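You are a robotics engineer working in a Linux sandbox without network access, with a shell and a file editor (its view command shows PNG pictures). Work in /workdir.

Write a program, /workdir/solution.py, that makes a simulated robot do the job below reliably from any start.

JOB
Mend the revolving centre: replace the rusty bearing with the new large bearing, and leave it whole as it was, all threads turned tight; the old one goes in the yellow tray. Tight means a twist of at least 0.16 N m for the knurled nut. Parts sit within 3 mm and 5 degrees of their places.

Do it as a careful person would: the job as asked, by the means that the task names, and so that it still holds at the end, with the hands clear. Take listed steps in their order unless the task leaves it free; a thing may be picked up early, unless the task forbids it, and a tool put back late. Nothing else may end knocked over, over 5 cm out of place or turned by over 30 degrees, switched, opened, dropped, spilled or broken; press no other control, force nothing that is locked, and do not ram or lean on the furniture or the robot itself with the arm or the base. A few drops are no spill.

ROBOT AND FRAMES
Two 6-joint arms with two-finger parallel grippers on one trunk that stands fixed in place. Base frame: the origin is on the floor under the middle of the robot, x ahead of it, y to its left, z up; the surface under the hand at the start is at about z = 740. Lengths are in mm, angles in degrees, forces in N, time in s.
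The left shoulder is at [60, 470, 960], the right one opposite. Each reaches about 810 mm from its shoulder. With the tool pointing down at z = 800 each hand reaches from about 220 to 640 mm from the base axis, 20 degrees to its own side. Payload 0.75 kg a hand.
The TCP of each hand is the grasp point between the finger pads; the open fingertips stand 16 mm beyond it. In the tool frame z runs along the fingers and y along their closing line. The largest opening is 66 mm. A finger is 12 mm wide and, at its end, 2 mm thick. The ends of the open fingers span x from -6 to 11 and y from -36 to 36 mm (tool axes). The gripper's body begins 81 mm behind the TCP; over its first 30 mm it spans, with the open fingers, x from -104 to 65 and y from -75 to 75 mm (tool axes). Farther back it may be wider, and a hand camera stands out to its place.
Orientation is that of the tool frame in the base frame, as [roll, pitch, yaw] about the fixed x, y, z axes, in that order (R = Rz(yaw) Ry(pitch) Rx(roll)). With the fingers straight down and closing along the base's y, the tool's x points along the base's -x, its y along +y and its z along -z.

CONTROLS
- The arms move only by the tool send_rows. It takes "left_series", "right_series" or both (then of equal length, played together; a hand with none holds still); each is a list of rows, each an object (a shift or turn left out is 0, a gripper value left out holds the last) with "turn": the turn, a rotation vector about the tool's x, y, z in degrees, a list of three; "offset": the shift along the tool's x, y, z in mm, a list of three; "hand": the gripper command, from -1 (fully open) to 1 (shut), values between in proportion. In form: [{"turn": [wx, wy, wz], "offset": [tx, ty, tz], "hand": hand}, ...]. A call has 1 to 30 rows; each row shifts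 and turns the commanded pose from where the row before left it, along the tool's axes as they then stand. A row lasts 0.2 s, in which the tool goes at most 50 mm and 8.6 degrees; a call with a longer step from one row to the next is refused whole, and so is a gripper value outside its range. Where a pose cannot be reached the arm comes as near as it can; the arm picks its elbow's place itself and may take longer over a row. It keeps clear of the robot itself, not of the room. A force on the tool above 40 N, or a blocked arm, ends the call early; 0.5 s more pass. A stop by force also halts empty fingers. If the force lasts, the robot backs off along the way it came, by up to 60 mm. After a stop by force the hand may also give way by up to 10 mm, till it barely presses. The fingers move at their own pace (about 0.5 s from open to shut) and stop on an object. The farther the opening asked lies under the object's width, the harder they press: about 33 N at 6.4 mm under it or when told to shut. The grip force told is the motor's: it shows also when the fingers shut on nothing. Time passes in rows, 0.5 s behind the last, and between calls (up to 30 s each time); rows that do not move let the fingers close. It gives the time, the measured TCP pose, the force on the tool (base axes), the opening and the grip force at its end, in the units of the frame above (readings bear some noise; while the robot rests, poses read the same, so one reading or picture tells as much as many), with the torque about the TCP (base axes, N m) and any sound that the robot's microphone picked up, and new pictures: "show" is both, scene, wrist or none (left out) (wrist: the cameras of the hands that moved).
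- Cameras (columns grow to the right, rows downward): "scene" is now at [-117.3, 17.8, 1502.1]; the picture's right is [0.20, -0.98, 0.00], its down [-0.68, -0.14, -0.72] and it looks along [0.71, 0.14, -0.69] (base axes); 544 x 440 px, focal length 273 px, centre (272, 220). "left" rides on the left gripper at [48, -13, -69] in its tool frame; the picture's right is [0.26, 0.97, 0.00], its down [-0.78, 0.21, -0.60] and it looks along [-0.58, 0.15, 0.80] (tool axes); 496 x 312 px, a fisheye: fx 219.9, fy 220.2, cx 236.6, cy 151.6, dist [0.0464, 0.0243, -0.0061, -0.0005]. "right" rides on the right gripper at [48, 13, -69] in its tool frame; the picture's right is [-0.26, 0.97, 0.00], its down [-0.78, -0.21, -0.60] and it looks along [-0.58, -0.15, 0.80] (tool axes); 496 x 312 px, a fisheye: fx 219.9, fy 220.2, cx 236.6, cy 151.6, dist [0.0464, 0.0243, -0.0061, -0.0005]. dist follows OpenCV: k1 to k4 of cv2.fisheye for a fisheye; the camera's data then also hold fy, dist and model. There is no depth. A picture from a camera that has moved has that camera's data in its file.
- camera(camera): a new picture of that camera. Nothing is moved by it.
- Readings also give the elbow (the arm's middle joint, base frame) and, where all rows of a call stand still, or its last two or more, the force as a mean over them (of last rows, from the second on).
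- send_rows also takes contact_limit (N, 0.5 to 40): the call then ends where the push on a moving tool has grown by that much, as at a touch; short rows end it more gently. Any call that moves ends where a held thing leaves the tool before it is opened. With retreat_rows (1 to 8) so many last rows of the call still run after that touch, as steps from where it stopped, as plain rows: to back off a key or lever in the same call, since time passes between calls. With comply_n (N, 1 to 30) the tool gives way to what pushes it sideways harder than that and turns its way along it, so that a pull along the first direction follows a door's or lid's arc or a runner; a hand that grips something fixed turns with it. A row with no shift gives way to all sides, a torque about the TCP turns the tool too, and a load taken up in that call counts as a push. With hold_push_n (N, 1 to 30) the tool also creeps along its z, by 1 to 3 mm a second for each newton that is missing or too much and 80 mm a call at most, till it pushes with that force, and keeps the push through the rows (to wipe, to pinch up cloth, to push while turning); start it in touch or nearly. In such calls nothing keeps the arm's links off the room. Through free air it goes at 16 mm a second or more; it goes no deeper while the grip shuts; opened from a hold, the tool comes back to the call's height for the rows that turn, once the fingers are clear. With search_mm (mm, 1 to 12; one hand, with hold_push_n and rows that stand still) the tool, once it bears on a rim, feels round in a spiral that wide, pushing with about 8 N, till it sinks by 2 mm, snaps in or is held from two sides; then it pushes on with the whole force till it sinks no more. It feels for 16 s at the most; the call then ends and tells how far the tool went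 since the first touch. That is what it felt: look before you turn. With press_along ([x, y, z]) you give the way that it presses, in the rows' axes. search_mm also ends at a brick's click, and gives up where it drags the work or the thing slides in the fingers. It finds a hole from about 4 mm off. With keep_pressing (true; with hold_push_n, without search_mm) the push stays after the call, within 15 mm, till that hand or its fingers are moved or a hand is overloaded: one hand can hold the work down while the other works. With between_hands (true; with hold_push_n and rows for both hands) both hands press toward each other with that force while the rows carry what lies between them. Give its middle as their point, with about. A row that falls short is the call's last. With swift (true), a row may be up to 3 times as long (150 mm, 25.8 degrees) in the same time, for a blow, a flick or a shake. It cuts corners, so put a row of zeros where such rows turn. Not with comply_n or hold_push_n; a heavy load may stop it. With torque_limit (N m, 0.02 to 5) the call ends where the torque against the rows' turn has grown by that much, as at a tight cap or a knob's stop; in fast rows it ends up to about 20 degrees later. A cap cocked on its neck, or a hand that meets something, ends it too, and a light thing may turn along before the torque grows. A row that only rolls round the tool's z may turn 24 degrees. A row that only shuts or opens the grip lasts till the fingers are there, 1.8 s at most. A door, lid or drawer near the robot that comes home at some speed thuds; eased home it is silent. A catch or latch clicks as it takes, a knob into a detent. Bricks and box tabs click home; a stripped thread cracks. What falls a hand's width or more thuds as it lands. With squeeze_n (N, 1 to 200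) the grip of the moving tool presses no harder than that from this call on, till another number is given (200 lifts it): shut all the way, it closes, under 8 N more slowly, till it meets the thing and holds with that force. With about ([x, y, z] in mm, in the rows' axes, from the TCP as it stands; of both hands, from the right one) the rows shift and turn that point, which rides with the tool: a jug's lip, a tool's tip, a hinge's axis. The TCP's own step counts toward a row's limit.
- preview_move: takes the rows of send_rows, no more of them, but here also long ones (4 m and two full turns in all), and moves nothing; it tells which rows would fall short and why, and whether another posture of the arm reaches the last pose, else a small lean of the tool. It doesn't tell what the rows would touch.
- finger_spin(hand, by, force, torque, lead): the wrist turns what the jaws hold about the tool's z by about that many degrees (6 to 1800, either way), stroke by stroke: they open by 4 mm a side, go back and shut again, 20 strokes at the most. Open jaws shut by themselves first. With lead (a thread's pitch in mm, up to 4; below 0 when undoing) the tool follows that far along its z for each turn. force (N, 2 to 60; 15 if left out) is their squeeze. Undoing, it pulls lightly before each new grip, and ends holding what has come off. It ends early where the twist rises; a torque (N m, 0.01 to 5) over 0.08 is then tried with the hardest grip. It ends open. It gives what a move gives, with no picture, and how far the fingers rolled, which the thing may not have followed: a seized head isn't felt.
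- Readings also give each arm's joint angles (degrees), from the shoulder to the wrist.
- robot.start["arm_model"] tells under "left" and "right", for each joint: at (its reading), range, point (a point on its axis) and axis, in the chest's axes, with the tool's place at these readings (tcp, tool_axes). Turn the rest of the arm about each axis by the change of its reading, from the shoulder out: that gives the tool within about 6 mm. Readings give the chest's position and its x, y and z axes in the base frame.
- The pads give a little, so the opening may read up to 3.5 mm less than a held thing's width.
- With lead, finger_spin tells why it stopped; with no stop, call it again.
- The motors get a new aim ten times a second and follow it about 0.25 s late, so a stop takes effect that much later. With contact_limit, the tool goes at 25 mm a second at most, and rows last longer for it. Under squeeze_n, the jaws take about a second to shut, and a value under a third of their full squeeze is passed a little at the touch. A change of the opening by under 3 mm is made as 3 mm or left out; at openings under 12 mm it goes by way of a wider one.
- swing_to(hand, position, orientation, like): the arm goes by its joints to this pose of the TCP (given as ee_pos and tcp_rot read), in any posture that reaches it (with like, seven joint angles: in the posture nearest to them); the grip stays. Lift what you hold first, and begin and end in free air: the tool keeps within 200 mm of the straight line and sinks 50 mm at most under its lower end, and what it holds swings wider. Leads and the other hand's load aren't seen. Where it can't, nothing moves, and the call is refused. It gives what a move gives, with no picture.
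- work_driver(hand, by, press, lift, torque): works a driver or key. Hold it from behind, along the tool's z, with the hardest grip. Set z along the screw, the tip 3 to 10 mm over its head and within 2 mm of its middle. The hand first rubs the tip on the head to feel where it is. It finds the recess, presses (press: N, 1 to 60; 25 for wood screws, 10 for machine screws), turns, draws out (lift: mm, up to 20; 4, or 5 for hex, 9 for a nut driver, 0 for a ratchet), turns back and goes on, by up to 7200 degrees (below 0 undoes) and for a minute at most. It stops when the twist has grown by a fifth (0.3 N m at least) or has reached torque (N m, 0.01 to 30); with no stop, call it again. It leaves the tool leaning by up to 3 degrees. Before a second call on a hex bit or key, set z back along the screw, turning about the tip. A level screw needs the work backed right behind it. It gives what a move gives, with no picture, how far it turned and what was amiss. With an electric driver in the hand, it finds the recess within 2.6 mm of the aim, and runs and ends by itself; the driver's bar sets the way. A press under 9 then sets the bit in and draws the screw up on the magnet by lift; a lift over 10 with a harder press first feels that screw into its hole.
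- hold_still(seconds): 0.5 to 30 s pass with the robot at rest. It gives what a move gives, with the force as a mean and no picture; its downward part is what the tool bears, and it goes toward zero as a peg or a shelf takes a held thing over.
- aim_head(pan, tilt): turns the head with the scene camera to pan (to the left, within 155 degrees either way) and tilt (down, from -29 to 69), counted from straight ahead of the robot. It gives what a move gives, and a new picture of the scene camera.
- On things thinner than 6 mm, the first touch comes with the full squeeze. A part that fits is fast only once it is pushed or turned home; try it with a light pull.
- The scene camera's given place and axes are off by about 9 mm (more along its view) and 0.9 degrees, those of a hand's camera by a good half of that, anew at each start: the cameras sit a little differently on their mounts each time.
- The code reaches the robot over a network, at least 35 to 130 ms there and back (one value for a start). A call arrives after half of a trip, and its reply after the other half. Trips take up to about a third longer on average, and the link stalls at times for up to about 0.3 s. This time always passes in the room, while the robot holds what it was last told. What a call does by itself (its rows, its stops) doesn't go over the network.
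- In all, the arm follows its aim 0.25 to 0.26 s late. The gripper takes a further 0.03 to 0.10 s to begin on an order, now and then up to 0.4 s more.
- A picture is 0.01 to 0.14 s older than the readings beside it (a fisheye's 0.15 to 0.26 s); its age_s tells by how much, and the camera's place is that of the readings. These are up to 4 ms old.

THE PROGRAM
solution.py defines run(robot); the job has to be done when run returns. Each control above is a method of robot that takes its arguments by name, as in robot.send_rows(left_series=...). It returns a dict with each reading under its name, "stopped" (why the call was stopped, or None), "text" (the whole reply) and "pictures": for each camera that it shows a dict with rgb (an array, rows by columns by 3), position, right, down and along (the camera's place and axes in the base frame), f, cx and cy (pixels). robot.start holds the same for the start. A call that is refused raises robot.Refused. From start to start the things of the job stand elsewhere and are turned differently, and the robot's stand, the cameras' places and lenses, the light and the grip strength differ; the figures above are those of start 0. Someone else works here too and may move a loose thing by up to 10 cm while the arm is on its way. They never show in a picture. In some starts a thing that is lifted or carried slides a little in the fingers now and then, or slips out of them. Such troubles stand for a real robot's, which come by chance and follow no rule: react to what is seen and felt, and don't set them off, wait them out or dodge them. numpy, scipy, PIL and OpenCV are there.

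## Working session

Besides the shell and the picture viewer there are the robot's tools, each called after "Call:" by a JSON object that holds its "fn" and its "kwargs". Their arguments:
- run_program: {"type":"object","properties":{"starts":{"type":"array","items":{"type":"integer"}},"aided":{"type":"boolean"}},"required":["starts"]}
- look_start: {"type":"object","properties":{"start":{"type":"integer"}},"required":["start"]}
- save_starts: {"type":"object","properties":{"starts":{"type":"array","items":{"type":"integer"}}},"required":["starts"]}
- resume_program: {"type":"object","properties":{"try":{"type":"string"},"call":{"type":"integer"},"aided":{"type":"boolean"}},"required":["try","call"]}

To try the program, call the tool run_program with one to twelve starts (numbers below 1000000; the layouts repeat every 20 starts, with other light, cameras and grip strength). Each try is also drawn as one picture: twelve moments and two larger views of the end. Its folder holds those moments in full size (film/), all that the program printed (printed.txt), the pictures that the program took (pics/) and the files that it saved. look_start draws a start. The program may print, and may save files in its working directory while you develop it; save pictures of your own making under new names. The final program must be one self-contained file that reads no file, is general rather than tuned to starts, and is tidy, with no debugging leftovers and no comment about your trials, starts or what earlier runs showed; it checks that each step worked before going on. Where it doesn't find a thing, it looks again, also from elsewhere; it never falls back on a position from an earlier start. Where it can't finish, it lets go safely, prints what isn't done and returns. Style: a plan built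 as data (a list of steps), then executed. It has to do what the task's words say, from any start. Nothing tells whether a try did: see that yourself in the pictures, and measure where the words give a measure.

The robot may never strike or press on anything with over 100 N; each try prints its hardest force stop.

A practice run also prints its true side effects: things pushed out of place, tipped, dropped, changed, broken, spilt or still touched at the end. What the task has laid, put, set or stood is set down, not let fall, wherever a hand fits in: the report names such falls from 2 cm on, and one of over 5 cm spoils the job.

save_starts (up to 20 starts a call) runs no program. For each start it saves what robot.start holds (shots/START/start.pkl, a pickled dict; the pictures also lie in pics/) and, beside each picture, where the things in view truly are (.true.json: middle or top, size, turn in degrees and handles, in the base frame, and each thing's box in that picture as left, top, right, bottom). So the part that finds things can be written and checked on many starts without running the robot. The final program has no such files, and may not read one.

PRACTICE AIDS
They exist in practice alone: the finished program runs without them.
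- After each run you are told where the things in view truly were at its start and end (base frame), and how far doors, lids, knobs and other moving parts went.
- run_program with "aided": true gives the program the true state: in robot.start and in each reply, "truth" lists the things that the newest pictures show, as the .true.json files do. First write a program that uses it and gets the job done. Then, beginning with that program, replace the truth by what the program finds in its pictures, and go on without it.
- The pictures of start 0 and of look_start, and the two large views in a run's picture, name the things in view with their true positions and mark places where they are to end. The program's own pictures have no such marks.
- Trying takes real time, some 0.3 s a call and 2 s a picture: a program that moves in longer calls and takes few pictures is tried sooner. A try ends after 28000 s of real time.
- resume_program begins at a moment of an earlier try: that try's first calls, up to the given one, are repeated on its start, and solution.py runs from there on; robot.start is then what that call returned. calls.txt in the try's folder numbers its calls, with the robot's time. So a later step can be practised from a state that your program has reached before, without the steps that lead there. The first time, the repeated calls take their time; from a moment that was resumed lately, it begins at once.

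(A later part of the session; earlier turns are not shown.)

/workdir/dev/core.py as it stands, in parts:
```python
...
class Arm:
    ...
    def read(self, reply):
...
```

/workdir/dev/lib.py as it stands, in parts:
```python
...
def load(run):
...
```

```bash
cd /workdir; sed -n 348,442p dev/core.py; cat dev/lib.py dev/st.py dev/mont.py; ls runs runs/021 runs/021/* | head -60
```

```text
    def solve(self, prior, spread, tries=0):
        """Best fit from the prior and from further guesses scattered over its spread."""
        edges = self.visible(prior)
        if len(edges) < 12:
            return Found(prior, np.zeros(6), np.zeros((6, 6)), 0.0, 0.0)
        guesses = [np.zeros(6)]
        if tries:
            guesses += self.scatter(prior, spread, edges, tries)
        results = [self.refine(prior, spread, guess, (6, 4, 3)) for guess in guesses]
        stiffness = np.linalg.inv(spread)
        step = max(results, key=lambda r: r[2] - 0.5 * r[0] @ stiffness @ r[0])[0]
        return Found(prior, *self.refine(prior, spread, step, (2.5, 2)))

    def scatter(self, prior, spread, edges, keep):
        """The steps out of many random ones whose edges lie best on the blurred picture's."""
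        edges = edges[::len(edges) // 150 + 1]
        spots, along = self.pixels(prior, edges)
        across = along[:, ::-1] * [-1, 1]
        _, jacobian = slope(lambda x: self.picture.project(apply(prior @ nudge(x), edges[:, :3])).ravel(),
                            np.zeros(6))
        random = np.random.default_rng(0)
        root = np.linalg.cholesky(spread)
        steps = random.normal(size=(4000, 6)) @ root.T * 1.2
        for blur, shrink in ((2.5, 0.25), (1.5, 0.08), (1.0, 0)):
            image = cv2.GaussianBlur(self.picture.smooth, (0, 0), blur)
            moved = spots + (steps @ jacobian.T).reshape(len(steps), -1, 2)
            change = (self.picture.sample(moved + blur * across, image)
                      - self.picture.sample(moved - blur * across, image))
            strength = np.select([edges[:, 6] == BLUE, edges[:, 6] == DARK],
                                 [change[..., 0] - change[..., 2], change.mean(2)],
                                 0.4 * np.linalg.norm(change, axis=2))
            order = np.argsort(-np.clip(strength, -25, 25).mean(1))
            if shrink:
                steps = np.repeat(steps[order[:40]], 50, 0)
                steps += random.normal(size=steps.shape) @ root.T * shrink
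        chosen = []
        for index in order:
            if all(np.abs(jacobian @ (steps[index] - other)).max() > 3 for other in chosen):
                chosen.append(steps[index])
            if len(chosen) == keep:
                break
        return chosen


class Found:
    def __init__(self, prior, step, information, weight, share):
        self.frame = prior @ nudge(step)
        self.step, self.information, self.weight, self.share = step, information, weight, share


def spread_of(*sigmas):
    return np.diag(np.square(np.array(sigmas, float)))


# ---------------------------------------------------------------- one arm

JOINTS = [0, 1, 3, 4, 5, 6]
STAND, ZERO, MOUNT, LOCAL = slice(0, 6), slice(6, 12), slice(12, 18), slice(18, 24)
STIFFNESS = np.array([7.0, 5.6, 3.7, 3.0, 3.0, 1.0])
BAND = np.array([0.35, 0.75, 0.55, 0.15, 0.25, 0.4])
SHAKE = np.array([0.35, 0.75, 0.6, 0.25, -0.45, 0.0])
RUN_UP = np.array([1.2, -2.8])
PLAY = np.array([5, 1.5, 5, 20, 15, 8])
LOCAL_SPREAD = spread_of(0.4, 0.4, 0.6, 0.12, 0.12, 0.15)


class Arm:
    """Moves one arm to true poses in the stand's frame.

    A Kalman filter learns from pictures where the stand is, the joints' zero errors, the camera's
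    mount and a small local rest. The joints' sag and friction are learnt from the readings.
    """

    def __init__(self, robot, side, stand):
        self.robot, self.side = robot, side
        start = robot.start
        model = start["arm_model"][side]
        chest = np.array(start["chest position"])
        self.home = np.array(model["at"])[JOINTS]
        self.limits = np.array(model["range"])[JOINTS]
        self.limits[4, 0] = 0  # the wrist never passes through its straight posture
        self.points = np.array(model["point"])[JOINTS] + chest
        self.axes = np.array(model["axis"])[JOINTS]
        self.axes /= np.linalg.norm(self.axes, axis=1)[:, None]
        self.tool = pose(model["tcp"] + chest, Rotation.from_matrix(np.array(model["tool_axes"]).T).as_matrix())
        self.read(start)
        self.mount = inverse(self.nominal(self.joints)) @ Picture(start["pictures"][side]).frame
        self.expect(stand)
        self.sag = np.array([0.0, -1.1, -0.6, 0.0, 0.0, 0.0])
        self.held, self.hold, self.lean, self.span = None, None, 0, 66.0
        self.aim_known = False
        self.aim = self.joints.copy()
        self.command = self.nominal(self.aim)
        self.seen_from = self.joints.copy()
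        self.roll_sign = np.sign(self.axes[5] @ self.tool[:3, 2])
import pickle,sys,glob,os,numpy as np,cv2
src=''.join(open('/workdir/dev/%s.py'%n).read() for n in ('core','bench','job'))
def say(*a): pass
FITS=[]
exec(src)
np.set_printoptions(precision=2,suppress=True,linewidth=170)
ALL={p.name:p for p in (RUSTY,LARGE,SMALL,SPACER,CONE,COLLAR,NUT)}
def load(run):
    d=pickle.load(open('/workdir/runs/%s/log.pkl'%run,'rb'));by={n:r for n,name,k,r in d['log']}
    out=[]
    for i,s in enumerate(d['shots']):
        s=dict(s);s['v']=i+1;s['pic']=Picture(by[s['n']]['pictures'][s['side']]);s['run']=run
        cam_in_tool=inverse(s['tool'])@s['cam'];s['screens']=[(Fingers(s['opening']),inverse(cam_in_tool))]
        if s['held']: s['screens'].append((ALL[s['held']].outline,inverse(cam_in_tool)@s['hold']))
        s['true']={n:(np.array(t['centre'])-[d['C'][0],d['C'][1],740+ALL[n].height/2],t['tilt']) for n,t in s['truth'].items() if n in ALL}
        out.append(s)
    return d,out
import sys,glob,re,numpy as np
np.set_printoptions(precision=1,suppress=True,linewidth=170)
for d in sorted(glob.glob('/workdir/runs/%s_*'%sys.argv[1])):
    L=open(d+'/log.txt').read().split('\n')
    S=np.array([[float(x) for x in re.sub(r'[\[\]]',' ',l).split()[1:5]] for l in L if l.startswith('    settle')])
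    xy=np.hypot(S[:,0],S[:,1])
    print(d[-11:],'n',len(S),'xy',np.percentile(xy,[50,90,100]),'z',np.percentile(abs(S[:,2]),[50,90,100]),'tries',np.bincount(S[:,3].astype(int))[1:],'trouble',sum('TROUBLE' in l for l in L),'sound',sum('SOUND' in l for l in L),[l for l in L if l.startswith('END')])
import sys
from PIL import Image, ImageDraw
def mont(files,out,cols=2,scale=1.0,rot=0,crop=None):
    ims=[]
    for f in files:
        m=Image.open(f).convert('RGB')
        if crop: m=m.crop(crop)
        if rot: m=m.rotate(rot,expand=True)
        m=m.resize((int(m.width*scale),int(m.height*scale)),Image.BICUBIC)
        ImageDraw.Draw(m).text((4,4),'/'.join(f.split('/')[-3::2]),fill=(255,255,0))
        ims.append(m)
    w=max(m.width for m in ims);h=max(m.height for m in ims)
    rows=(len(ims)+cols-1)//cols
    W=Image.new('RGB',(w*cols,h*rows))
    for i,m in enumerate(ims): W.paste(m,((i%cols)*w,(i//cols)*h))
    W.save(out)
if __name__=='__main__':
    import argparse
    a=argparse.ArgumentParser();a.add_argument('files',nargs='+');a.add_argument('-o',default='/workdir/pics/m.png');a.add_argument('-c',type=int,default=2);a.add_argument('-s',type=float,default=1);a.add_argument('-r',type=int,default=0);a.add_argument('--crop',type=int,nargs=4)
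    a=a.parse_args();mont(a.files,a.o,a.c,a.s,a.r,a.crop)
runs:
002_start0
003_start0
004_start0
004_start1
004_start11
004_start2
004_start3
004_start4
004_start8
004_start9
005_start1
006_start1
007_start1
008_start1
008_start2
008_start3
008_start4
009_start1
009_start2
009_start3
010_start1
010_start2
010_start3
011_start1
012_start1
013_start20
013_start21
013_start22
013_start23
013_start24
013_start25
013_start26
013_start27
013_start28
013_start29
014_start27
015_start21
015_start24
015_start26
015_start28
016_start21
016_start29
016_start32
016_start35
017_start30
017_start31
017_start33
017_start34
017_start36
017_start37
017_start38
017_start39
017_start40
017_start42
017_start45
017_start47
018_start36
019_start36
020_start30ls: cannot access 'runs/021': No such file or directory
ls: cannot access 'runs/021/*': No such file or directory
```

```bash
cd /workdir; for s in 51 52; do echo == $s; awk '/^STEP 10 /,0' runs/021_start$s/log.txt | cut -c1-190 | head -60; done
```

```text
== 51
STEP 10 put back the cone head call 396 t748 cpu18 [-0.1 -1.4 -0.3  0.1 -0.4  0.2]
   v51 call 399 t752
    scan flanged collar 0.35 0.44 [ 18.2 143.4   0. ] [-120.   69.    0.] t0
    scan cone head 0.16 0.58 [  7.8 147.7   0. ] [  8. 147.   0.] t0
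    scan cone head 0.41 0.07 [  8.  168.6   0. ] [  8. 147.   0.] t0
    settle [-0.9  0.3 -0.9] 1
  picked cone head left lean 0 op 53.6 [ 2.8  0.  26.5]
   v52 call 408 t770
    held 0.63 [ 0.6  0.2  0.6  0.2 -0.5  0. ] truth [  2.   1. 157.] t0 est [  1.4   0.9 158. ] hold [ 0.4  0.2 -0.2]
    settle [-0.1  0.3  0.8] 3
    settle [-0.2  0.1  1. ] 3
    twist 106.0->100.0 [0. 0.] [  1.8  -0.3 101.6] [ 0.  1. -5.] 53.6
    twist 100.0->95.6 [0. 0.] [ 1.7 -1.  97.9] [-0. -1. -4.] 53.6
    twist 95.6->87.9 [0. 0.] [ 0.6 -0.6 87.9] [ 2. -2. -3.] 53.6
    twist 87.9->77.9 [0. 0.] [ 0.4 -0.4 80.4] [-3.  2. -4.] 53.6
    twist 77.9->70.4 [0. 0.] [ 0.3 -0.4 74.9] [-3.  5. -3.] 53.6
    twist 70.4->65.0 [0. 0.] [ 0.4 -0.4 66.6] [-5.  6. -4.] 53.6
    STOP stopped in row 3 (left hand): the held thing left the tool; the commanded pose is now the measured one [ 1. -2. -3.]
    GRIP cone head 47.3 [ 2.6 -1.4 68.3]
TROUBLE mount the cone head has left the fingers
   v53 call 429 t816
    on spindle cone head 0.34 0.15 [-0.3  0.  84.8] [  4.  -4. 100.] t19
   v54 call 432 t819
    scan flanged collar 0.44 0.24 [ 15.7 -64.1  -0. ] [-120.   69.    0.] t0
    scan cone head 0.41 0.00 [-132.3 -136.4   -0. ] [  4.  -4. 100.] t19
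   v55 call 435 t822
    search cone head [ 2.6 -1.4] 0.34 [ 54.6 -41.4] [  4.  -4. 100.] t19
   v56 call 438 t826
    scan cone head 0.41 0.00 [ -48.4 -176.4    0. ] [  4.  -4. 100.] t19
   v57 call 441 t830
    search cone head [132.6  -1.4] 0.41 [  41.6 -112.4] [  4.  -4. 100.] t19
   v58 call 444 t834
    scan cone head 0.41 0.01 [  21.6 -110.5    0. ] [  4.  -4. 100.] t19
    scan cone head 0.41 0.00 [ -65.4 -219.4   -0. ] [  4.  -4. 100.] t19
   v59 call 447 t839
    search cone head [ 67.6 111.2] 0.41 [ 40.6 123.2] [  4.  -4. 100.] t19
   v60 call 450 t842
    scan cone head 0.41 0.00 [ 40.6 121.2  -0. ] [  4.  -4. 100.] t19
    scan cone head 0.42 0.00 [ 41.6 148.2  -0. ] [  4.  -4. 100.] t19
   v61 call 453 t846
    search cone head [-62.4 111.2] 0.23 [-122.4   77.2] [  4.  -4. 100.] t19
   v62 call 456 t850
    scan knurled nut 0.20 0.87 [-71.2 118.2  -0.1] [-71. 117.   0.] t0
    scan flanged collar 0.09 0.84 [-120.5   70.    -0. ] [-120.   69.    0.] t0
    scan flanged collar 0.45 0.05 [-255.    -7.5   -0. ] [-120.   69.    0.] t0
    scan cone head 0.23 0.13 [-127.8   76.2   -0. ] [  4.  -4. 100.] t19
    scan cone head 0.42 0.00 [-140.4   22.2   -0. ] [  4.  -4. 100.] t19
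   v63 call 459 t854
    search cone head [-127.4   -1.4] 0.39 [-132.4   59.6] [  4.  -4. 100.] t19
   v64 call 462 t857
    scan knurled nut 0.21 0.89 [-71.2 117.9  -0.1] [-71. 117.   0.] t0
    scan flanged collar 0.08 0.82 [-120.6   70.    -0. ] [-120.   69.    0.] t0
    scan cone head 0.23 0.14 [-129.8   73.2   -0. ] [  4.  -4. 100.] t19
    scan cone head 0.39 0.10 [-126.9   77.6   -0. ] [  4.  -4. 100.] t19
   v65 call 465 t862
    search cone head [ -62.4 -114. ] 0.37 [88.6  7. ] [  4.  -4. 100.] t19
   v66 call 468 t867
    scan cone head 0.43 0.13 [ -24.6 -124.1    0.1] [  4.  -4. 100.] t19
   v67 call 471 t870
    search cone head [  67.6 -114. ] 0.36 [ 43.6 -23. ] [  4.  -4. 100.] t19
== 52
STEP 10 put back the cone head call 348 t645 cpu15 [-0.1 -1.2 -0.7  0.2  0.   0. ]
   v45 call 351 t650
    scan knurled nut 0.16 0.87 [-103.6   44.7   -0.1] [-105.   42.    0.] t0
    scan flanged collar 0.20 0.81 [-99.7 114.9  -0.1] [-103.  112.    0.] t0
    scan flanged collar 0.32 0.41 [-168.1   61.8   -0. ] [-103.  112.    0.] t0
    scan cone head 0.18 0.66 [-177.1   66.3    0.1] [-179.   61.    0.] t0
    scan cone head 0.31 0.18 [-122.6  107.9    0.1] [-179.   61.    0.] t0
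    settle [-1.   0.4 -0.7] 2
  picked cone head left lean 0 op 53.3 [ 2.7  0.  26.7]
   v46 call 361 t670
    held 0.60 [ 0.2  0.1  0.  -0.1 -0.2 -0. ] truth [  0.   0. 155.] t0 est [ -0.7   0.2 155.3] hold [0.7 0.1 0.7]
    settle [ 0.3 -0.6 -0. ] 2
    settle [-0.2 -0.   0. ] 2
    twist 107.0->101.0 [0. 0.] [  0.8  -1.7 102.8] [ 2. -1. -3.] 52.9
    twist 101.0->96.8 [0. 0.] [-0.  -1.7 98.6] [-1.  1. -4.] 52.6
    twist 96.8->92.6 [0. 0.] [ 0.1 -1.  94.8] [-3.  1. -5.] 52.6
    twist 92.6->84.8 [0. 0.] [ 0.3 -0.3 85.9] [-2. -0. -4.] 52.6
    twist 84.8->75.9 [0. 0.] [ 0.5 -0.  77.4] [-1.  1. -3.] 52.6
    twist 75.9->67.4 [0. 0.] [ 0.7 -0.  72.4] [-2.  2.  3.] 52.6
    twist 67.4->65.0 [0. 0.] [ 1.  -0.1 72.2] [-1.  1.  5.] 52.6
    twist 65.0->65.0 [0. 0.] [ 0.9 -0.1 72.2] [-1.  1.  4.] 52.6
    twist 65.0->65.0 [0. 0.] [ 1.  -0.2 71.5] [-4.  2.  4.] 52.6
    twist 65.0->65.0 [0. 0.] [ 0.9 -0.1 71.5] [ 0. -1.  4.] 52.6
    STOP stopped in row 14 (left hand): the held thing left the tool; the commanded pose is now the measured one [ 1. -2.  0.]
    twist 65.0->65.0 [0. 0.] [ 0.4 -4.1 73.4] [ 1. -2.  0.] 47.2
    GRIP cone head 47.2 [ 0.4 -4.1 73.4]
TROUBLE mount the cone head has left the fingers
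   v47 call 384 t729
    on spindle cone head 0.31 0.80 [-0.2  0.3 62.3] [-6.  2. 99.] t20
   v48 call 387 t731
    scan cone head 0.43 0.00 [ 95.4 130.9   0. ] [-6.  2. 99.] t20
   v49 call 390 t735
    search cone head [ 0.4 -4.1] 0.42 [104.4 151.9] [-6.  2. 99.] t20
   v50 call 393 t739
    scan cone head 0.41 0.00 [105.4 169.9  -0. ] [-6.  2. 99.] t20
    scan cone head 0.41 0.00 [138.4 158.9  -0. ] [-6.  2. 99.] t20
   v51 call 396 t744
    search cone head [130.4  -4.1] 0.42 [130.4 165.9] [-6.  2. 99.] t20
   v52 call 399 t747
    scan cone head 0.41 0.00 [141.4 163.9  -0. ] [-6.  2. 99.] t20
    scan cone head 0.41 0.00 [158.4 172.9  -0. ] [-6.  2. 99.] t20
   v53 call 402 t751
    search cone head [ 65.4 108.5] 0.41 [103.4 172.5] [-6.  2. 99.] t20
   v54 call 405 t755
    scan cone head 0.41 0.00 [125.6 179.5   0. ] [-6.  2. 99.] t20
    scan cone head 0.41 0.00 [127.4 180.5  -0. ] [-6.  2. 99.] t20
   v55 call 408 t760
    search cone head [-64.6 108.5] 0.23 [-103.6  115.5] [-6.  2. 99.] t20
   v56 call 411 t763
    scan knurled nut 0.31 0.79 [-103.7   44.7   -0.1] [-105.   42.    0.] t0
    scan flanged collar 0.09 0.84 [-99.9 114.7  -0. ] [-103.  112.    0.] t0
    scan cone head 0.23 0.14 [-106.3  119.1   -0. ] [-6.  2. 99.] t20
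    scan cone head 0.41 0.00 [-31.6 250.5   0. ] [-6.  2. 99.] t20
   v57 call 414 t767
    search cone head [-129.6   -4.1] 0.32 [-117.6  100.9] [-6.  2. 99.] t20
   v58 call 417 t771
    scan knurled nut 0.27 0.80 [-104.1   44.6   -0.1] [-105.   42.    0.] t0
    scan flanged collar 0.08 0.81 [-100.1  114.6   -0.1] [-103.  112.    0.] t0
    scan cone head 0.22 0.15 [-111.4  113.2   -0. ] [-6.  2. 99.] t20
    scan cone head 0.35 0.10 [-107.7  118.    -0. ] [-6.  2. 99.] t20
```

```bash
cd /workdir; for s in 29 36 49 50 53 54 56; do echo == $s; awk '/^STEP 10 /,/^STEP 11/' runs/021_start$s/log.txt | grep -E "twist|sunk|on spindle|held|TROUBLE" | cut -c1-150; done
```

```text
== 29
    held 0.60 [ 0.5 -0.1  0.7 -0.  -0.3  0. ] truth [ -2.  -1. 159.] t4 est [ -0.9  -0.1 160. ] hold [ 0.  -0.1  0. ]
    twist 107.3->101.3 [0. 0.] [ -0.7   0.6 103.8] [-5. -6. -5.] 53.5
    twist 101.3->97.8 [0. 0.] [-0.8 -0.  99.5] [-4. -6. -3.] 53.2
    twist 97.8->93.5 [0. 0.] [-0.5 -0.9 91.8] [-3. -3. -5.] 53.2
    twist 93.5->81.8 [0. 0.] [-0.4  0.1 79.8] [-0.  1. -5.] 53.2
    twist 81.8->69.8 [0. 0.] [-0.3  0.2 68.7] [ 0.  0. -4.] 53.2
    sunk [-0.   0.2 66.8] [-4. -6. -4.] 53.2
    on spindle cone head 0.74 0.32 [-0.   0.4 66.2] [ 0.  0. 66.] t0
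== 36
    held 0.55 [ 0.5  0.2  0.6  0.1 -0.1  0. ] truth [ -1.   0. 156.] t0 est [ -1.2   0.5 156.6] hold [ 0.4  0.2 -0.4]
    twist 107.3->101.3 [0. 0.] [  1.   -0.4 101.8] [-2.  2. -5.] 52.8
    twist 101.3->95.8 [0. 0.] [-1.4  0.  94.3] [-5.  3. -4.] 52.8
    twist 95.8->84.3 [0. 0.] [-0.2 -0.4 83.1] [ 3. -1. -5.] 52.8
    twist 84.3->73.1 [0. 0.] [ 0.2 -0.8 73.3] [ 2. -0. -4.] 52.8
    twist 73.1->65.0 [0. 0.] [ 0.5 -0.5 66.6] [ 0. -0. -3.] 52.8
    sunk [ 0.4 -0.4 66.5] [ 0.  0. -3.] 52.8
    on spindle cone head 0.72 0.19 [ 0.4  0.  66. ] [ 1.  0. 66.] t0
== 49
    held 0.72 [ 0.5  0.2  0.3  0.3 -0.4  0. ] truth [ -1.   2. 145.] t7 est [  0.2  -0.4 145.5] hold [ 0.5  0.2 -0. ]
    twist 106.2->100.2 [0. 0.] [-2.   0.3 98.9] [-3.  5. -5.] 53.4
    twist 100.2->92.9 [0. 0.] [-1.4 -1.3 89.9] [ 3. -5. -4.] 53.4
    twist 92.9->79.9 [0. 0.] [ 1.  -0.9 83.9] [-0.  0. -3.] 53.4
    twist 79.9->73.9 [0. 0.] [-0.2 -0.4 70.1] [-1.  1. -6.] 53.4
    sunk [ 0.6 -1.2 66.5] [ 1. -2.  3.] 53.4
    on spindle cone head 0.70 0.17 [ 0.   0.3 65.5] [ 0.  0. 66.] t0
== 50
    held 0.66 [ 0.2  0.2 -0.   0.3 -0.3  0. ] truth [ -1.   1. 156.] t0 est [ -0.9   0.8 156.3] hold [ 0.3  0.2 -1.1]
    twist 107.8->101.8 [0. 0.] [  0.6  -1.8 104.3] [ 1. -2. -3.] 53.7
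    twist 101.8->98.3 [0. 0.] [  0.7  -1.6 100. ] [ 1.  0. -3.] 53.7
    twist 98.3->94.0 [0. 0.] [ 0.9 -0.7 96.4] [-2.  1. -3.] 53.7
    twist 94.0->86.4 [0. 0.] [ 1.4 -0.2 89.8] [-1.  1. -3.] 53.7
    twist 86.4->79.8 [0. 0.] [ 0.9 -0.1 81.7] [-3.  2. -4.] 53.7
    twist 79.8->71.7 [0. 0.] [ 0.7 -0.1 74.3] [-2.  2. -3.] 53.7
    twist 71.7->65.0 [0. 0.] [ 0.6  0.  66.6] [-0.  1. -3.] 53.7
    sunk [ 1.  -0.  67.5] [-2.  2. -2.] 53.7
    on spindle cone head 0.72 0.16 [ 0.4  0.1 66. ] [ 0.  0. 66.] t0
== 53
    held 0.65 [ 0.1  0.2  0.7  0.1 -0.4  0. ] truth [ -1.   0. 156.] t0 est [ -1.3   0.6 156.8] hold [ 0.8  0.2 -0.2]
    twist 106.2->100.2 [0. 0.] [ -0.1  -1.7 101. ] [-0.  0. -4.] 53.6
    twist 100.2->95.0 [0. 0.] [-0.1 -1.7 96.7] [-1. -0. -5.] 53.6
    twist 95.0->86.7 [0. 0.] [ 1.  -0.8 88.7] [-0. -0. -4.] 53.6
    twist 86.7->78.7 [0. 0.] [ 0.4 -0.2 79.9] [-1.  1. -5.] 53.6
    twist 78.7->69.9 [0. 0.] [-0.1  0.  70.7] [-1.  2. -4.] 53.6
    sunk [ 0.1 -0.7 66.4] [-3.  3. -3.] 53.6
    on spindle cone head 0.80 0.21 [ 0.3 -0.  65.8] [ 0.  0. 66.] t0
== 54
    held 0.68 [-0.   0.1  0.8  0.2 -0.2  0. ] truth [  1.   2. 155.] t0 est [  0.2   1.5 155.7] hold [ 0.   0.1 -0.2]
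    twist 106.7->100.7 [0. 0.] [ -0.7  -0.5 101.4] [-3.  2. -4.] 53.3
    twist 100.7->95.4 [0. 0.] [-0.8 -0.  96.6] [-6.  5. -6.] 53.3
    twist 95.4->86.6 [0. 0.] [ 0.9 -1.2 87.4] [-1.  1. -3.] 53.3
    twist 86.6->77.4 [0. 0.] [ 0.3 -0.4 78.3] [ 1.  1. -3.] 52.9
    twist 77.4->68.3 [0. 0.] [ 0.3 -0.7 69.2] [ 2. -2. -2.] 52.9
    sunk [ 0.5 -0.7 67.3] [-0.  1. -1.] 52.9
    on spindle cone head 0.81 0.19 [ 0.4 -0.1 66.3] [ 1.  0. 66.] t0
== 56
    held 0.54 [-0.3  0.3  0.7  0.4  0.1 -0. ] truth [ -2.   0. 156.] t0 est [ -1.8   0.1 156.9] hold [ 1.2  0.3 -0.5]
    twist 107.7->101.7 [0. 0.] [ -0.4   0.6 100.3] [-2.  2. -5.] 52.9
    twist 101.7->94.3 [0. 0.] [-0.3 -0.6 93.9] [-0.  0. -4.] 52.9
    twist 94.3->83.9 [0. 0.] [ 0.1 -0.5 82.9] [ 1. -2. -4.] 52.9
    twist 83.9->72.9 [0. 0.] [ 0.  -0.5 74.7] [ 4. -1. -3.] 52.9
    twist 72.9->65.0 [0. 0.] [-0.6 -0.3 67. ] [-6.  3. -5.] 52.9
    sunk [ 0.1 -0.1 68.4] [-7.  5. -4.] 52.9
    on spindle cone head 0.75 0.19 [ 0.   0.3 66.2] [ 0.  0. 66.] t0
```

```bash
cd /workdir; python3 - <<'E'
exec(open('dev/lib.py').read())
for run,a,b in (('021_start51',420,430),('021_start52',372,385)):
    d=pickle.load(open('runs/%s/log.pkl'%run,'rb'))
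    for n,name,k,r in d['log']:
        if a<=n<=b:
            s=k.get('left_series')
            print(n,name,len(s) if s else '',s[0].get('hand') if s else '',{x:y for x,y in k.items() if x!='left_series'},r.get('clock'),r.get('left_ee_pos'),r.get('left_tcp_rot'),r.get('left_opening'),r.get('left_grip_force'),r.get('left_ft_force'),r.get('left_moment'),r.get('stopped'))
E
ls runs/021_start51; sed -n 420,428p runs/021_start51/calls.txt | cut -c1-200
```

```text
420 send_rows 14 None {'swift': True} 804.5 [430.9, 34.8, 839.5] [179.4, 1.7, 133.4] 53.6 33.5 [-3.3, 4.6, -3.2] [-0.03, -0.01, -0.05] None
421 send_rows 14 None {'swift': True} 807.9 [431.0, 34.7, 831.2] [179.3, 1.5, 133.3] 53.6 33.2 [-4.9, 5.7, -4.0] [0.0, -0.02, -0.08] None
422 send_rows 5 None {} 809.6 [433.2, 33.9, 833.0] [179.4, 1.9, 133.7] 47.3 32.7 [1.4, -1.7, -2.6] [0.06, -0.01, -0.02] stopped in row 3 (left hand): the held thing left the tool; the commanded pose is now the measured one
423 send_rows 1 None {} 810.5 [431.9, 34.4, 830.0] [179.3, 1.3, 133.6] 47.4 33.1 [-1.4, 0.1, -1.0] [0.03, 0.02, 0.01] None
424 send_rows 1 -0.9819819819819822 {} 811.5 [432.1, 34.5, 829.9] [179.3, 1.3, 133.6] 65.5 0.0 [1.0, 0.1, 0.2] [0.01, 0.01, 0.0] None
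425 send_rows 3 None {} 812.7 [430.5, 36.4, 827.8] [179.2, 0.5, 133.6] 65.5 0.0 [-4.5, 4.8, 0.1] [-0.03, -0.01, -0.03] None
426 swing_to   {'hand': 'left', 'position': [436.1, 30.2, 846.1], 'orientation': [179.4, 3.4, 133.6], 'like': [49.73348737569763, 51.55522595294011, 0.0, 48.85286943416964, -0.7795580955732652, 76.29893401658947, 3.441796833603478]} 813.5 [432.8, 34.3, 826.5] [179.3, 1.5, 133.6] 65.5 0.1 [3.7, -5.5, -0.4] [0.0, 0.01, 0.02] None
427 send_rows 7 None {} 815.4 [431.4, 36.4, 913.2] [179.0, 0.6, 133.6] 65.5 0.0 [1.3, -0.4, 0.0] [0.08, -0.03, 0.01] None
428 send_rows 1 None {} 816.2 [431.4, 36.4, 913.4] [179.0, 0.7, 133.6] 65.5 0.1 [0.2, -0.5, -0.7] [0.0, 0.0, 0.0] None
429 camera   {'camera': 'left'} None None None None None None None None
430 send_rows 5 None {} 818.2 [437.6, 29.3, 868.3] [179.1, 1.3, 133.5] 65.5 0.0 [-0.1, -0.1, -0.4] [0.0, 0.05, 0.01] None
372 send_rows 14 None {'swift': True} 704.1 [534.0, 185.7, 838.1] [174.4, -0.5, 144.2] 52.6 31.7 [-1.7, 1.8, 3.0] [-0.02, -0.07, -0.1] None
373 send_rows 14 None {'swift': True} 707.5 [534.1, 185.8, 837.9] [174.4, -0.2, 144.2] 52.6 31.6 [-1.0, 1.2, 4.6] [0.23, 0.3, -0.04] None
374 send_rows 14 None {'swift': True} 710.9 [534.1, 185.6, 837.9] [174.3, -0.3, 144.3] 52.6 31.6 [-1.4, 0.7, 3.8] [0.06, 0.11, -0.11] None
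375 send_rows 14 None {'swift': True} 714.3 [534.1, 185.7, 837.1] [174.5, -0.2, 144.3] 52.6 32.0 [-3.7, 1.8, 4.4] [0.09, 0.06, -0.08] None
376 send_rows 14 None {'swift': True} 717.7 [534.0, 185.7, 837.1] [174.5, -0.2, 144.4] 52.6 31.4 [0.4, -0.7, 3.9] [0.14, 0.0, 0.02] None
377 send_rows 14 None {'swift': True} 722.1 [533.3, 181.8, 839.1] [174.5, 0.4, 144.0] 47.2 31.0 [1.2, -1.8, 0.5] [0.04, 0.13, -0.01] stopped in row 14 (left hand): the held thing left the tool; the commanded pose is now the measured one
378 send_rows 1 None {} 722.9 [533.5, 181.8, 838.3] [174.5, 0.4, 144.0] 47.2 30.8 [2.1, -1.5, 1.7] [0.04, 0.07, 0.03] None
379 send_rows 1 -0.9819819819819822 {} 723.9 [531.8, 182.9, 838.3] [174.5, -0.2, 144.0] 65.2 0.1 [-4.0, 2.0, 0.8] [0.01, -0.03, 0.03] None
380 send_rows 3 None {} 725.0 [530.4, 183.9, 836.4] [174.5, -0.6, 144.0] 65.2 0.0 [-2.6, 1.9, 0.7] [-0.01, -0.06, 0.0] None
381 swing_to   {'hand': 'left', 'position': [536.0, 179.5, 852.8], 'orientation': [174.6, 1.5, 144.1], 'like': [33.29966284070415, 46.93620635348304, 0.0, 56.517193596928166, -5.557461817009759, 74.90814764839266, -1.177147987304138]} 725.8 [531.1, 183.6, 839.0] [174.5, -0.6, 144.1] 65.2 0.0 [-3.3, 3.0, -0.2] [0.0, -0.02, 0.0] None
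382 send_rows 7 None {} 727.8 [530.3, 185.0, 912.6] [174.4, -0.6, 144.8] 65.2 0.0 [3.6, -2.4, 0.0] [0.04, -0.01, 0.0] None
383 send_rows 1 None {} 728.6 [530.3, 185.0, 912.7] [174.4, -0.6, 144.8] 65.2 0.1 [3.3, -2.7, 0.0] [0.04, -0.01, -0.02] None
384 camera   {'camera': 'left'} None None None None None None None None
385 send_rows 5 None {} 730.6 [539.1, 180.1, 866.8] [174.4, -0.1, 144.4] 65.2 0.1 [3.1, -2.2, 0.3] [0.03, 0.04, 0.04] None
calls.txt
film
film.png
log.pkl
log.txt
pics
printed.txt
solution.py
v001.jpg
v002.jpg
v003.jpg
v004.jpg
v005.jpg
v006.jpg
v007.jpg
v008.jpg
v009.jpg
v010.jpg
v011.jpg
v012.jpg
v013.jpg
v014.jpg
v015.jpg
v016.jpg
v017.jpg
v018.jpg
v019.jpg
v020.jpg
v021.jpg
v022.jpg
v023.jpg
v024.jpg
v025.jpg
v026.jpg
v027.jpg
v028.jpg
v029.jpg
v030.jpg
v031.jpg
v032.jpg
v033.jpg
v034.jpg
v035.jpg
v036.jpg
v037.jpg
v038.jpg
v039.jpg
v040.jpg
v041.jpg
v042.jpg
v043.jpg
v044.jpg
v045.jpg
v046.jpg
v047.jpg
v048.jpg
v049.jpg
v050.jpg
v051.jpg
v052.jpg
v053.jpg
v054.jpg
v055.jpg
v056.jpg
v057.jpg
v058.jpg
v059.jpg
v060.jpg
v061.jpg
v062.jpg
v063.jpg
v064.jpg
v065.jpg
v066.jpg
v067.jpg
v068.jpg
v069.jpg
v070.jpg
v071.jpg
v072.jpg
v073.jpg
v074.jpg
v075.jpg
v076.jpg
v077.jpg
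v078.jpg
v079.jpg
v080.jpg
v081.jpg
v082.jpg
v083.jpg
v084.jpg
v085.jpg
v086.jpg
v087.jpg
v088.jpg
v089.jpg
v090.jpg
v091.jpg
v092.jpg
v093.jpg
v094.jpg
v095.jpg
v096.jpg
v097.jpg
v098.jpg
v099.jpg
v100.jpg
v101.jpg
v102.jpg
v103.jpg
v104.jpg
v105.jpg
v106.jpg
v107.jpg
v108.jpg
v109.jpg
v110.jpg
v111.jpg
v112.jpg
v113.jpg
v114.jpg
v115.jpg
v116.jpg
v117.jpg
v118.jpg
v119.jpg
v120.jpg
v121.jpg
v122.jpg
v123.jpg
v124.jpg
v125.jpg
v126.jpg
v127.jpg
v128.jpg
v129.jpg
v130.jpg
v131.jpg
v132.jpg
v133.jpg
v134.jpg
v135.jpg
v136.jpg
v137.jpg
v138.jpg
v139.jpg
v140.jpg
v141.jpg
v142.jpg
v143.jpg
v144.jpg
v145.jpg
v146.jpg
v147.jpg
v148.jpg
v149.jpg
v150.jpg
420 804.5 s send_rows
421 807.9 s send_rows
422 809.6 s send_rows
423 810.5 s send_rows
424 811.5 s send_rows
425 812.7 s send_rows
426 813.5 s swing_to
427 815.4 s send_rows
428 816.2 s send_rows
```

```bash
cd /workdir; for r in 021_start57 021_start58 017_start37 017_start38; do echo == $r; awk '/^STEP 6 /,/^STEP 7/' runs/$r/log.txt | grep -E "picked|down|tray|TROUBLE|STOP|calib|STEP" | cut -c1-150 | head -14; done; for r in runs/017_* runs/021_*; do echo $r $(grep -E "picked (rusty|large)" $r/log.txt | awk '{print $2,$4,$6";"}'); done; cat dev/mock.py
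```

```text
== 021_start57
STEP 6 put the rusty bearing in the tray call 214 t379 cpu8 [ 0.1 -1.2 -0.8 -0.   0.1 -0. ]
  down rusty bearing [-20.1 188.2   0.2] 0 4 [0. 1. 2.]
TROUBLE discard the fingers missed the rusty bearing
    STOP stopped in row 4 (left hand): the force on the tool passed its limit at 46 N (the readings are from after the stop); the commanded pose is no
TROUBLE discard the arm was stopped: stopped in row 4 (left hand): the force on the tool passed its limit at 46 N (the readings are from after the sto
TROUBLE discard a pose is out of reach
TROUBLE discard a pose is out of reach
TROUBLE withdraw a pose is out of reach
TROUBLE withdraw a pose is out of reach
TROUBLE withdraw a pose is out of reach
TROUBLE withdraw a pose is out of reach
== 021_start58
STEP 6 put the rusty bearing in the tray call 198 t352 cpu7 [ 0.  -1.1 -0.5  0.  -0.2 -0.1]
  down rusty bearing [-68.8 196.9   0.2] 0 4 [-1.  0.  3.]
    STOP stopped in row 13 (left hand): the force on the tool passed its limit at 51 N (the readings are from after the stop); the commanded pose is n
TROUBLE discard the arm was stopped: stopped in row 13 (left hand): the force on the tool passed its limit at 51 N (the readings are from after the st
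    STOP stopped in row 13 (left hand): the force on the tool passed its limit at 56 N (the readings are from after the stop); the commanded pose is n
TROUBLE discard the arm was stopped: stopped in row 13 (left hand): the force on the tool passed its limit at 56 N (the readings are from after the st
    STOP stopped in row 13 (left hand): the force on the tool passed its limit at 55 N (the readings are from after the stop); the commanded pose is n
TROUBLE discard the arm was stopped: stopped in row 13 (left hand): the force on the tool passed its limit at 55 N (the readings are from after the st
    STOP stopped in row 12 (left hand): the force on the tool passed its limit at 58 N (the readings are from after the stop); the commanded pose is n
TROUBLE discard the arm was stopped: stopped in row 12 (left hand): the force on the tool passed its limit at 58 N (the readings are from after the st
== 017_start37
STEP 6 put the rusty bearing in the tray call 214 t407 cpu8 [-0.3 -1.3 -0.5  0.2 -0.  -0.3]
  down rusty bearing [-128.7  -30.4    0.6] 0 4 [-1.  2. -0.]
  picked rusty bearing left lean 30 op 33.8 [ 9.  0. 20.]
  tray [ -50.9 -180.7] [ -48.  -179.9]
  down rusty bearing [ -50.7 -181.1    4.5] 4.0 4 [-0.  1.  0.]
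  tray [ -50.  -182.9] [ -50.9 -180.7]
  in tray 0.30 [ -50.7 -179.1] [ -51. -179.    4.] t0
STEP 7 fit the new large bearing call 265 t516 cpu11 [-0.3 -1.2 -0.2  0.9 -0.  -1.1]
== 017_start38
STEP 6 put the rusty bearing in the tray call 207 t382 cpu7 [ 0.  -1.1 -0.4 -0.   0.1  0.1]
    STOP stopped in row 5 (left hand): the held thing left the tool; the commanded pose is now the measured one [ 1. -0.  1.]
TROUBLE discard the rusty bearing has left the fingers
  picked rusty bearing left lean 21 op 33.7 [ 5.8  0.  19.2]
  tray [  -6.2 -259.4] [  -2.  -258.5]
  down rusty bearing [  -2.9 -259.3    2.6] 4.0 8 [-2.  1.  8.]
  tray [  -6.5 -259.2] [  -6.2 -259.4]
  in tray 0.31 [  -6.9 -255.3] [  -2. -256.    4.] t0
STEP 7 fit the new large bearing call 259 t490 cpu11 [ 0.2 -0.7 -0.2 -0.3  0.2  0.3]
runs/017_start30 rusty right 0; rusty right 0; large left 0;
runs/017_start31 rusty right 0; large right 0; large left 0;
runs/017_start33 rusty right 0; large left 0;
runs/017_start34 rusty right 0; large left 0;
runs/017_start36
runs/017_start37 rusty left 30; large left 0;
runs/017_start38 rusty left 21; large left 0;
runs/017_start39 rusty right 6; large left 0;
runs/017_start40 rusty right 0; large left 24; large left 0;
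runs/017_start42 large left 33; large left 0;
runs/017_start45 rusty left 15; large left 24; large left 0;
runs/017_start47 rusty right 0; large left 0;
runs/021_start29 large right 0;
runs/021_start36 rusty right 24; rusty right 27; large left 0;
runs/021_start49 rusty right 0; large left 3; large left 0;
runs/021_start50 rusty right 3; large left 0;
runs/021_start51 rusty right 0; large right 0; large left 0;
runs/021_start52 large left 15; large left 0;
runs/021_start53 rusty right 0; large left 0;
runs/021_start54 rusty right 0; large left 0;
runs/021_start55 large left 0;
runs/021_start56 rusty right 27; large left 0;
runs/021_start57
runs/021_start58
import sys,os,pickle,glob,time
os.makedirs('/tmp/mock',exist_ok=True);os.chdir('/tmp/mock')
exec(open('/workdir/solution.py').read())
class Mock:
    class Refused(Exception): pass
    def __init__(s,k,move=None):
        f=sorted(glob.glob('/workdir/runs/*_start%d/scene.pkl'%k))[-1]
        s.start,a,s.scene=pickle.load(open(f,'rb'));s.start=dict(s.start,clock=0)
        s.A={side:Arm(s,side,pose()) for side in ('left','right')};s.op={'left':66,'right':66};s.width=0;s.t=0;s.emin=99
        s.cmd={side:a.nominal(a.joints) for side,a in s.A.items()}
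    def reply(s):
        r=dict(stopped=None,clock=s.t,text='')
        for side,a in s.A.items():
            F=a.nominal(a.joints);r[side+'_joint angles']=np.insert(a.joints,2,0);r[side+'_ee_pos']=F[:3,3];r[side+'_tcp_rot']=Rotation.from_matrix(F[:3,:3]).as_euler('xyz',degrees=True)
            r[side+'_opening']=s.op[side];r[side+'_ft_force']=[0,0,0];r[side+'_moment']=[0,0,0]
        return r
    def send_rows(s,left_series=None,right_series=None,swift=False,**k):
        side='left' if left_series else 'right';a=s.A[side];rows=left_series or right_series;assert len(rows)<=30
        q=a.joints+a.sag
        for row in rows:
            o,t=row.get('offset',[0,0,0]),row.get('turn',[0,0,0]);m=3 if swift else 1
            assert np.linalg.norm(o)<=50*m and (np.linalg.norm(t)<=8.6*m or (np.linalg.norm(t)<=24.001 and not any(o) and not any(t[:2])))
            q0=q;s.cmd[side]=s.cmd[side]@nudge(np.r_[o,t]);q=a.solve_nominal(s.cmd[side],q);s.t+=.2
            assert q is not None and (q>a.limits[:,0]).all() and (q<a.limits[:,1]+1).all(),(q,q0,row)
            s.emin=min(s.emin,q[2])
            if 'hand' in row: s.op[side]=max(33.3*(1-row['hand']),s.width if row['hand']==1 else 0)
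        a.joints=q-a.sag;s.t+=.6;return s.reply()
    def swing_to(s,hand,position,orientation,like):
        a=s.A[hand];s.cmd[hand]=pose(position,Rotation.from_euler('xyz',orientation,degrees=True).as_matrix());a.joints=np.array(like)[JOINTS]-a.sag;return s.reply()
    def aim_head(s,**k): return s.reply()
    def camera(s,camera): return dict(pictures=s.scene['pictures'] if camera=='scene' else s.start['pictures'])
g0=Job.grasp
def grasp(s,arm,part,frame,*a,**k): M.width=2*part.radius-1.4;return g0(s,arm,part,frame,*a,**k)
Job.grasp=grasp;Job.see_stand=lambda *a,**k:True;Job.see_held=lambda *a,**k:True;Arm.learn=lambda *a:None;shot=lambda *a:None
Job.see_on_spindle=lambda s,arm,pic,part:part.seat
Job.scan=lambda s,arm,*a,**k:{p:np.r_[x,0] for p,x in s.bench.places.items()};Job.tighten=lambda s:True
Job.nut_lifts=lambda s:True;THREAD_START=126;tn=Job.turn_nut;Job.turn_nut=lambda s,*a,**k:tn(s,*a,**k) or True
def ft(s,arm): s.travel(arm,s.view(arm,s.bench.tray[:3,3],330,0,10))
def lit(s,arm,heading): part=arm.held;s.set_down(arm,s.bench.tray[:2,3],TRAY_FLOOR,heading);ft(s,arm);del s.bench.places[part]
Job.find_tray=ft;Job.lay_in_tray=lit
sd=Job.set_down
def set_down(s,arm,place,level,heading): ev.append('%s>%s%s'%(arm.held.name[:3],arm.side[0],place.round(0).astype(int)));return sd(s,arm,place,level,heading)
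Job.set_down=set_down;pk=Job.pick
def pick(s,carrier,part,foot):
    if carrier!=s.upright: ev.append('pick %s %s lean%d'%(part.name[:3],carrier[0].side[0],carrier[1]))
    return pk(s,carrier,part,foot)
Job.pick=pick;b0=Bench.__init__
def binit(s,p):
    b0(s,p);T={x['name']:x for x in M.start['truth']+M.scene['truth']};s.places[LARGE]=np.array(T['large bearing']['centre'][:2])-T['knurled nut']['centre'][:2]
Bench.__init__=binit
for k in map(int,sys.argv[1:]):
    M=Mock(k);ev=[];t=time.time();run(M);print(k,'t%.0f cpu%.0f elbow%.0f'%(M.t,time.time()-t,M.emin),*ev,flush=True)
```

```bash
cd /workdir; for r in runs/015_* runs/016_* runs/017_* runs/021_*; do grep -n -E "GRIP|shifted|sits badly" -A0 $r/log.txt | cut -c1-110 | while read l; do n=${l%%:*}; echo "$(basename $r) $l | $(tail -n +$n $r/log.txt | grep -m1 -oE '\] (\[[^]]*\] t[0-9]+)$')"; done; done; python3 - <<'E'
exec(open('/workdir/dev/lib.py').read())
d=pickle.load(open('/workdir/runs/021_start57/log.pkl','rb'))
print(d['start']['arm_model']['left']['range'])
E
```

```text
015_start26 238:    GRIP cone head 45.2 [  0.   1. 156.] t0 | 
016_start29 65:    GRIP knurled nut 0.0 [-15.3  11.6 132.9] | ] [  0.   0. 133.] t0
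016_start29 -- | 
016_start29 88:    GRIP knurled nut 0.0 [  0.2  -0.3 156.4] | ] [ 55. -29.   0.] t180
016_start32 64:    GRIP knurled nut 0.0 [-99.5  57.2  44.7] | ] [-89.  49.   0.] t0
017_start30 151:    GRIP rusty bearing 0.0 [ -49.3 -154.6  115.5] | ] [  16. -278.    4.] t180
017_start38 134:    GRIP rusty bearing 0.0 [-65.8 195.4  32.5] | ] [-104.   67.    0.] t0
017_start38 -- | 
017_start38 235:TROUBLE mount the cone head has shifted in the fingers | ] [-104.   67.    0.] t0
017_start42 50:    GRIP knurled nut 0.0 [-29.5  22.5 141.8] | ] [-147.  157.    0.] t180
017_start42 -- | 
017_start42 273:    GRIP flanged collar 0.0 [ -0.2   0.8 124.1] | ] [  0.   0. 111.] t4
017_start47 230:TROUBLE mount the small bearing has shifted in the fingers | ] [-34. 130.   0.] t0
017_start47 -- | 
017_start47 314:TROUBLE fasten the knurled nut has shifted in the fingers | ] [-94.  81.   0.] t0
021_start51 262:    GRIP cone head 47.3 [ 2.6 -1.4 68.3] | ] [  4.  -4. 100.] t19
021_start52 54:    GRIP knurled nut 0.0 [-113.9   50.8   23.9] | ] [-105.   42.    0.] t0
021_start52 -- | 
021_start52 248:    GRIP cone head 47.2 [ 0.4 -4.1 73.4] | ] [-6.  2. 99.] t20
021_start54 103:    GRIP small bearing 9.4 [ -0.3  -0.3 132.7] | ] [  1.   -1.  117.5] t17
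[[-175.0, 175.0], [-104.0, 70.0], [0.0, 0.0], [2.0, 178.0], [-175.0, 175.0], [-105.0, 126.0], [-175.0, 175.0]]tail: invalid number of lines: ‘+--’
tail: invalid number of lines: ‘+--’
tail: invalid number of lines: ‘+--’
tail: invalid number of lines: ‘+--’
tail: invalid number of lines: ‘+--’
```

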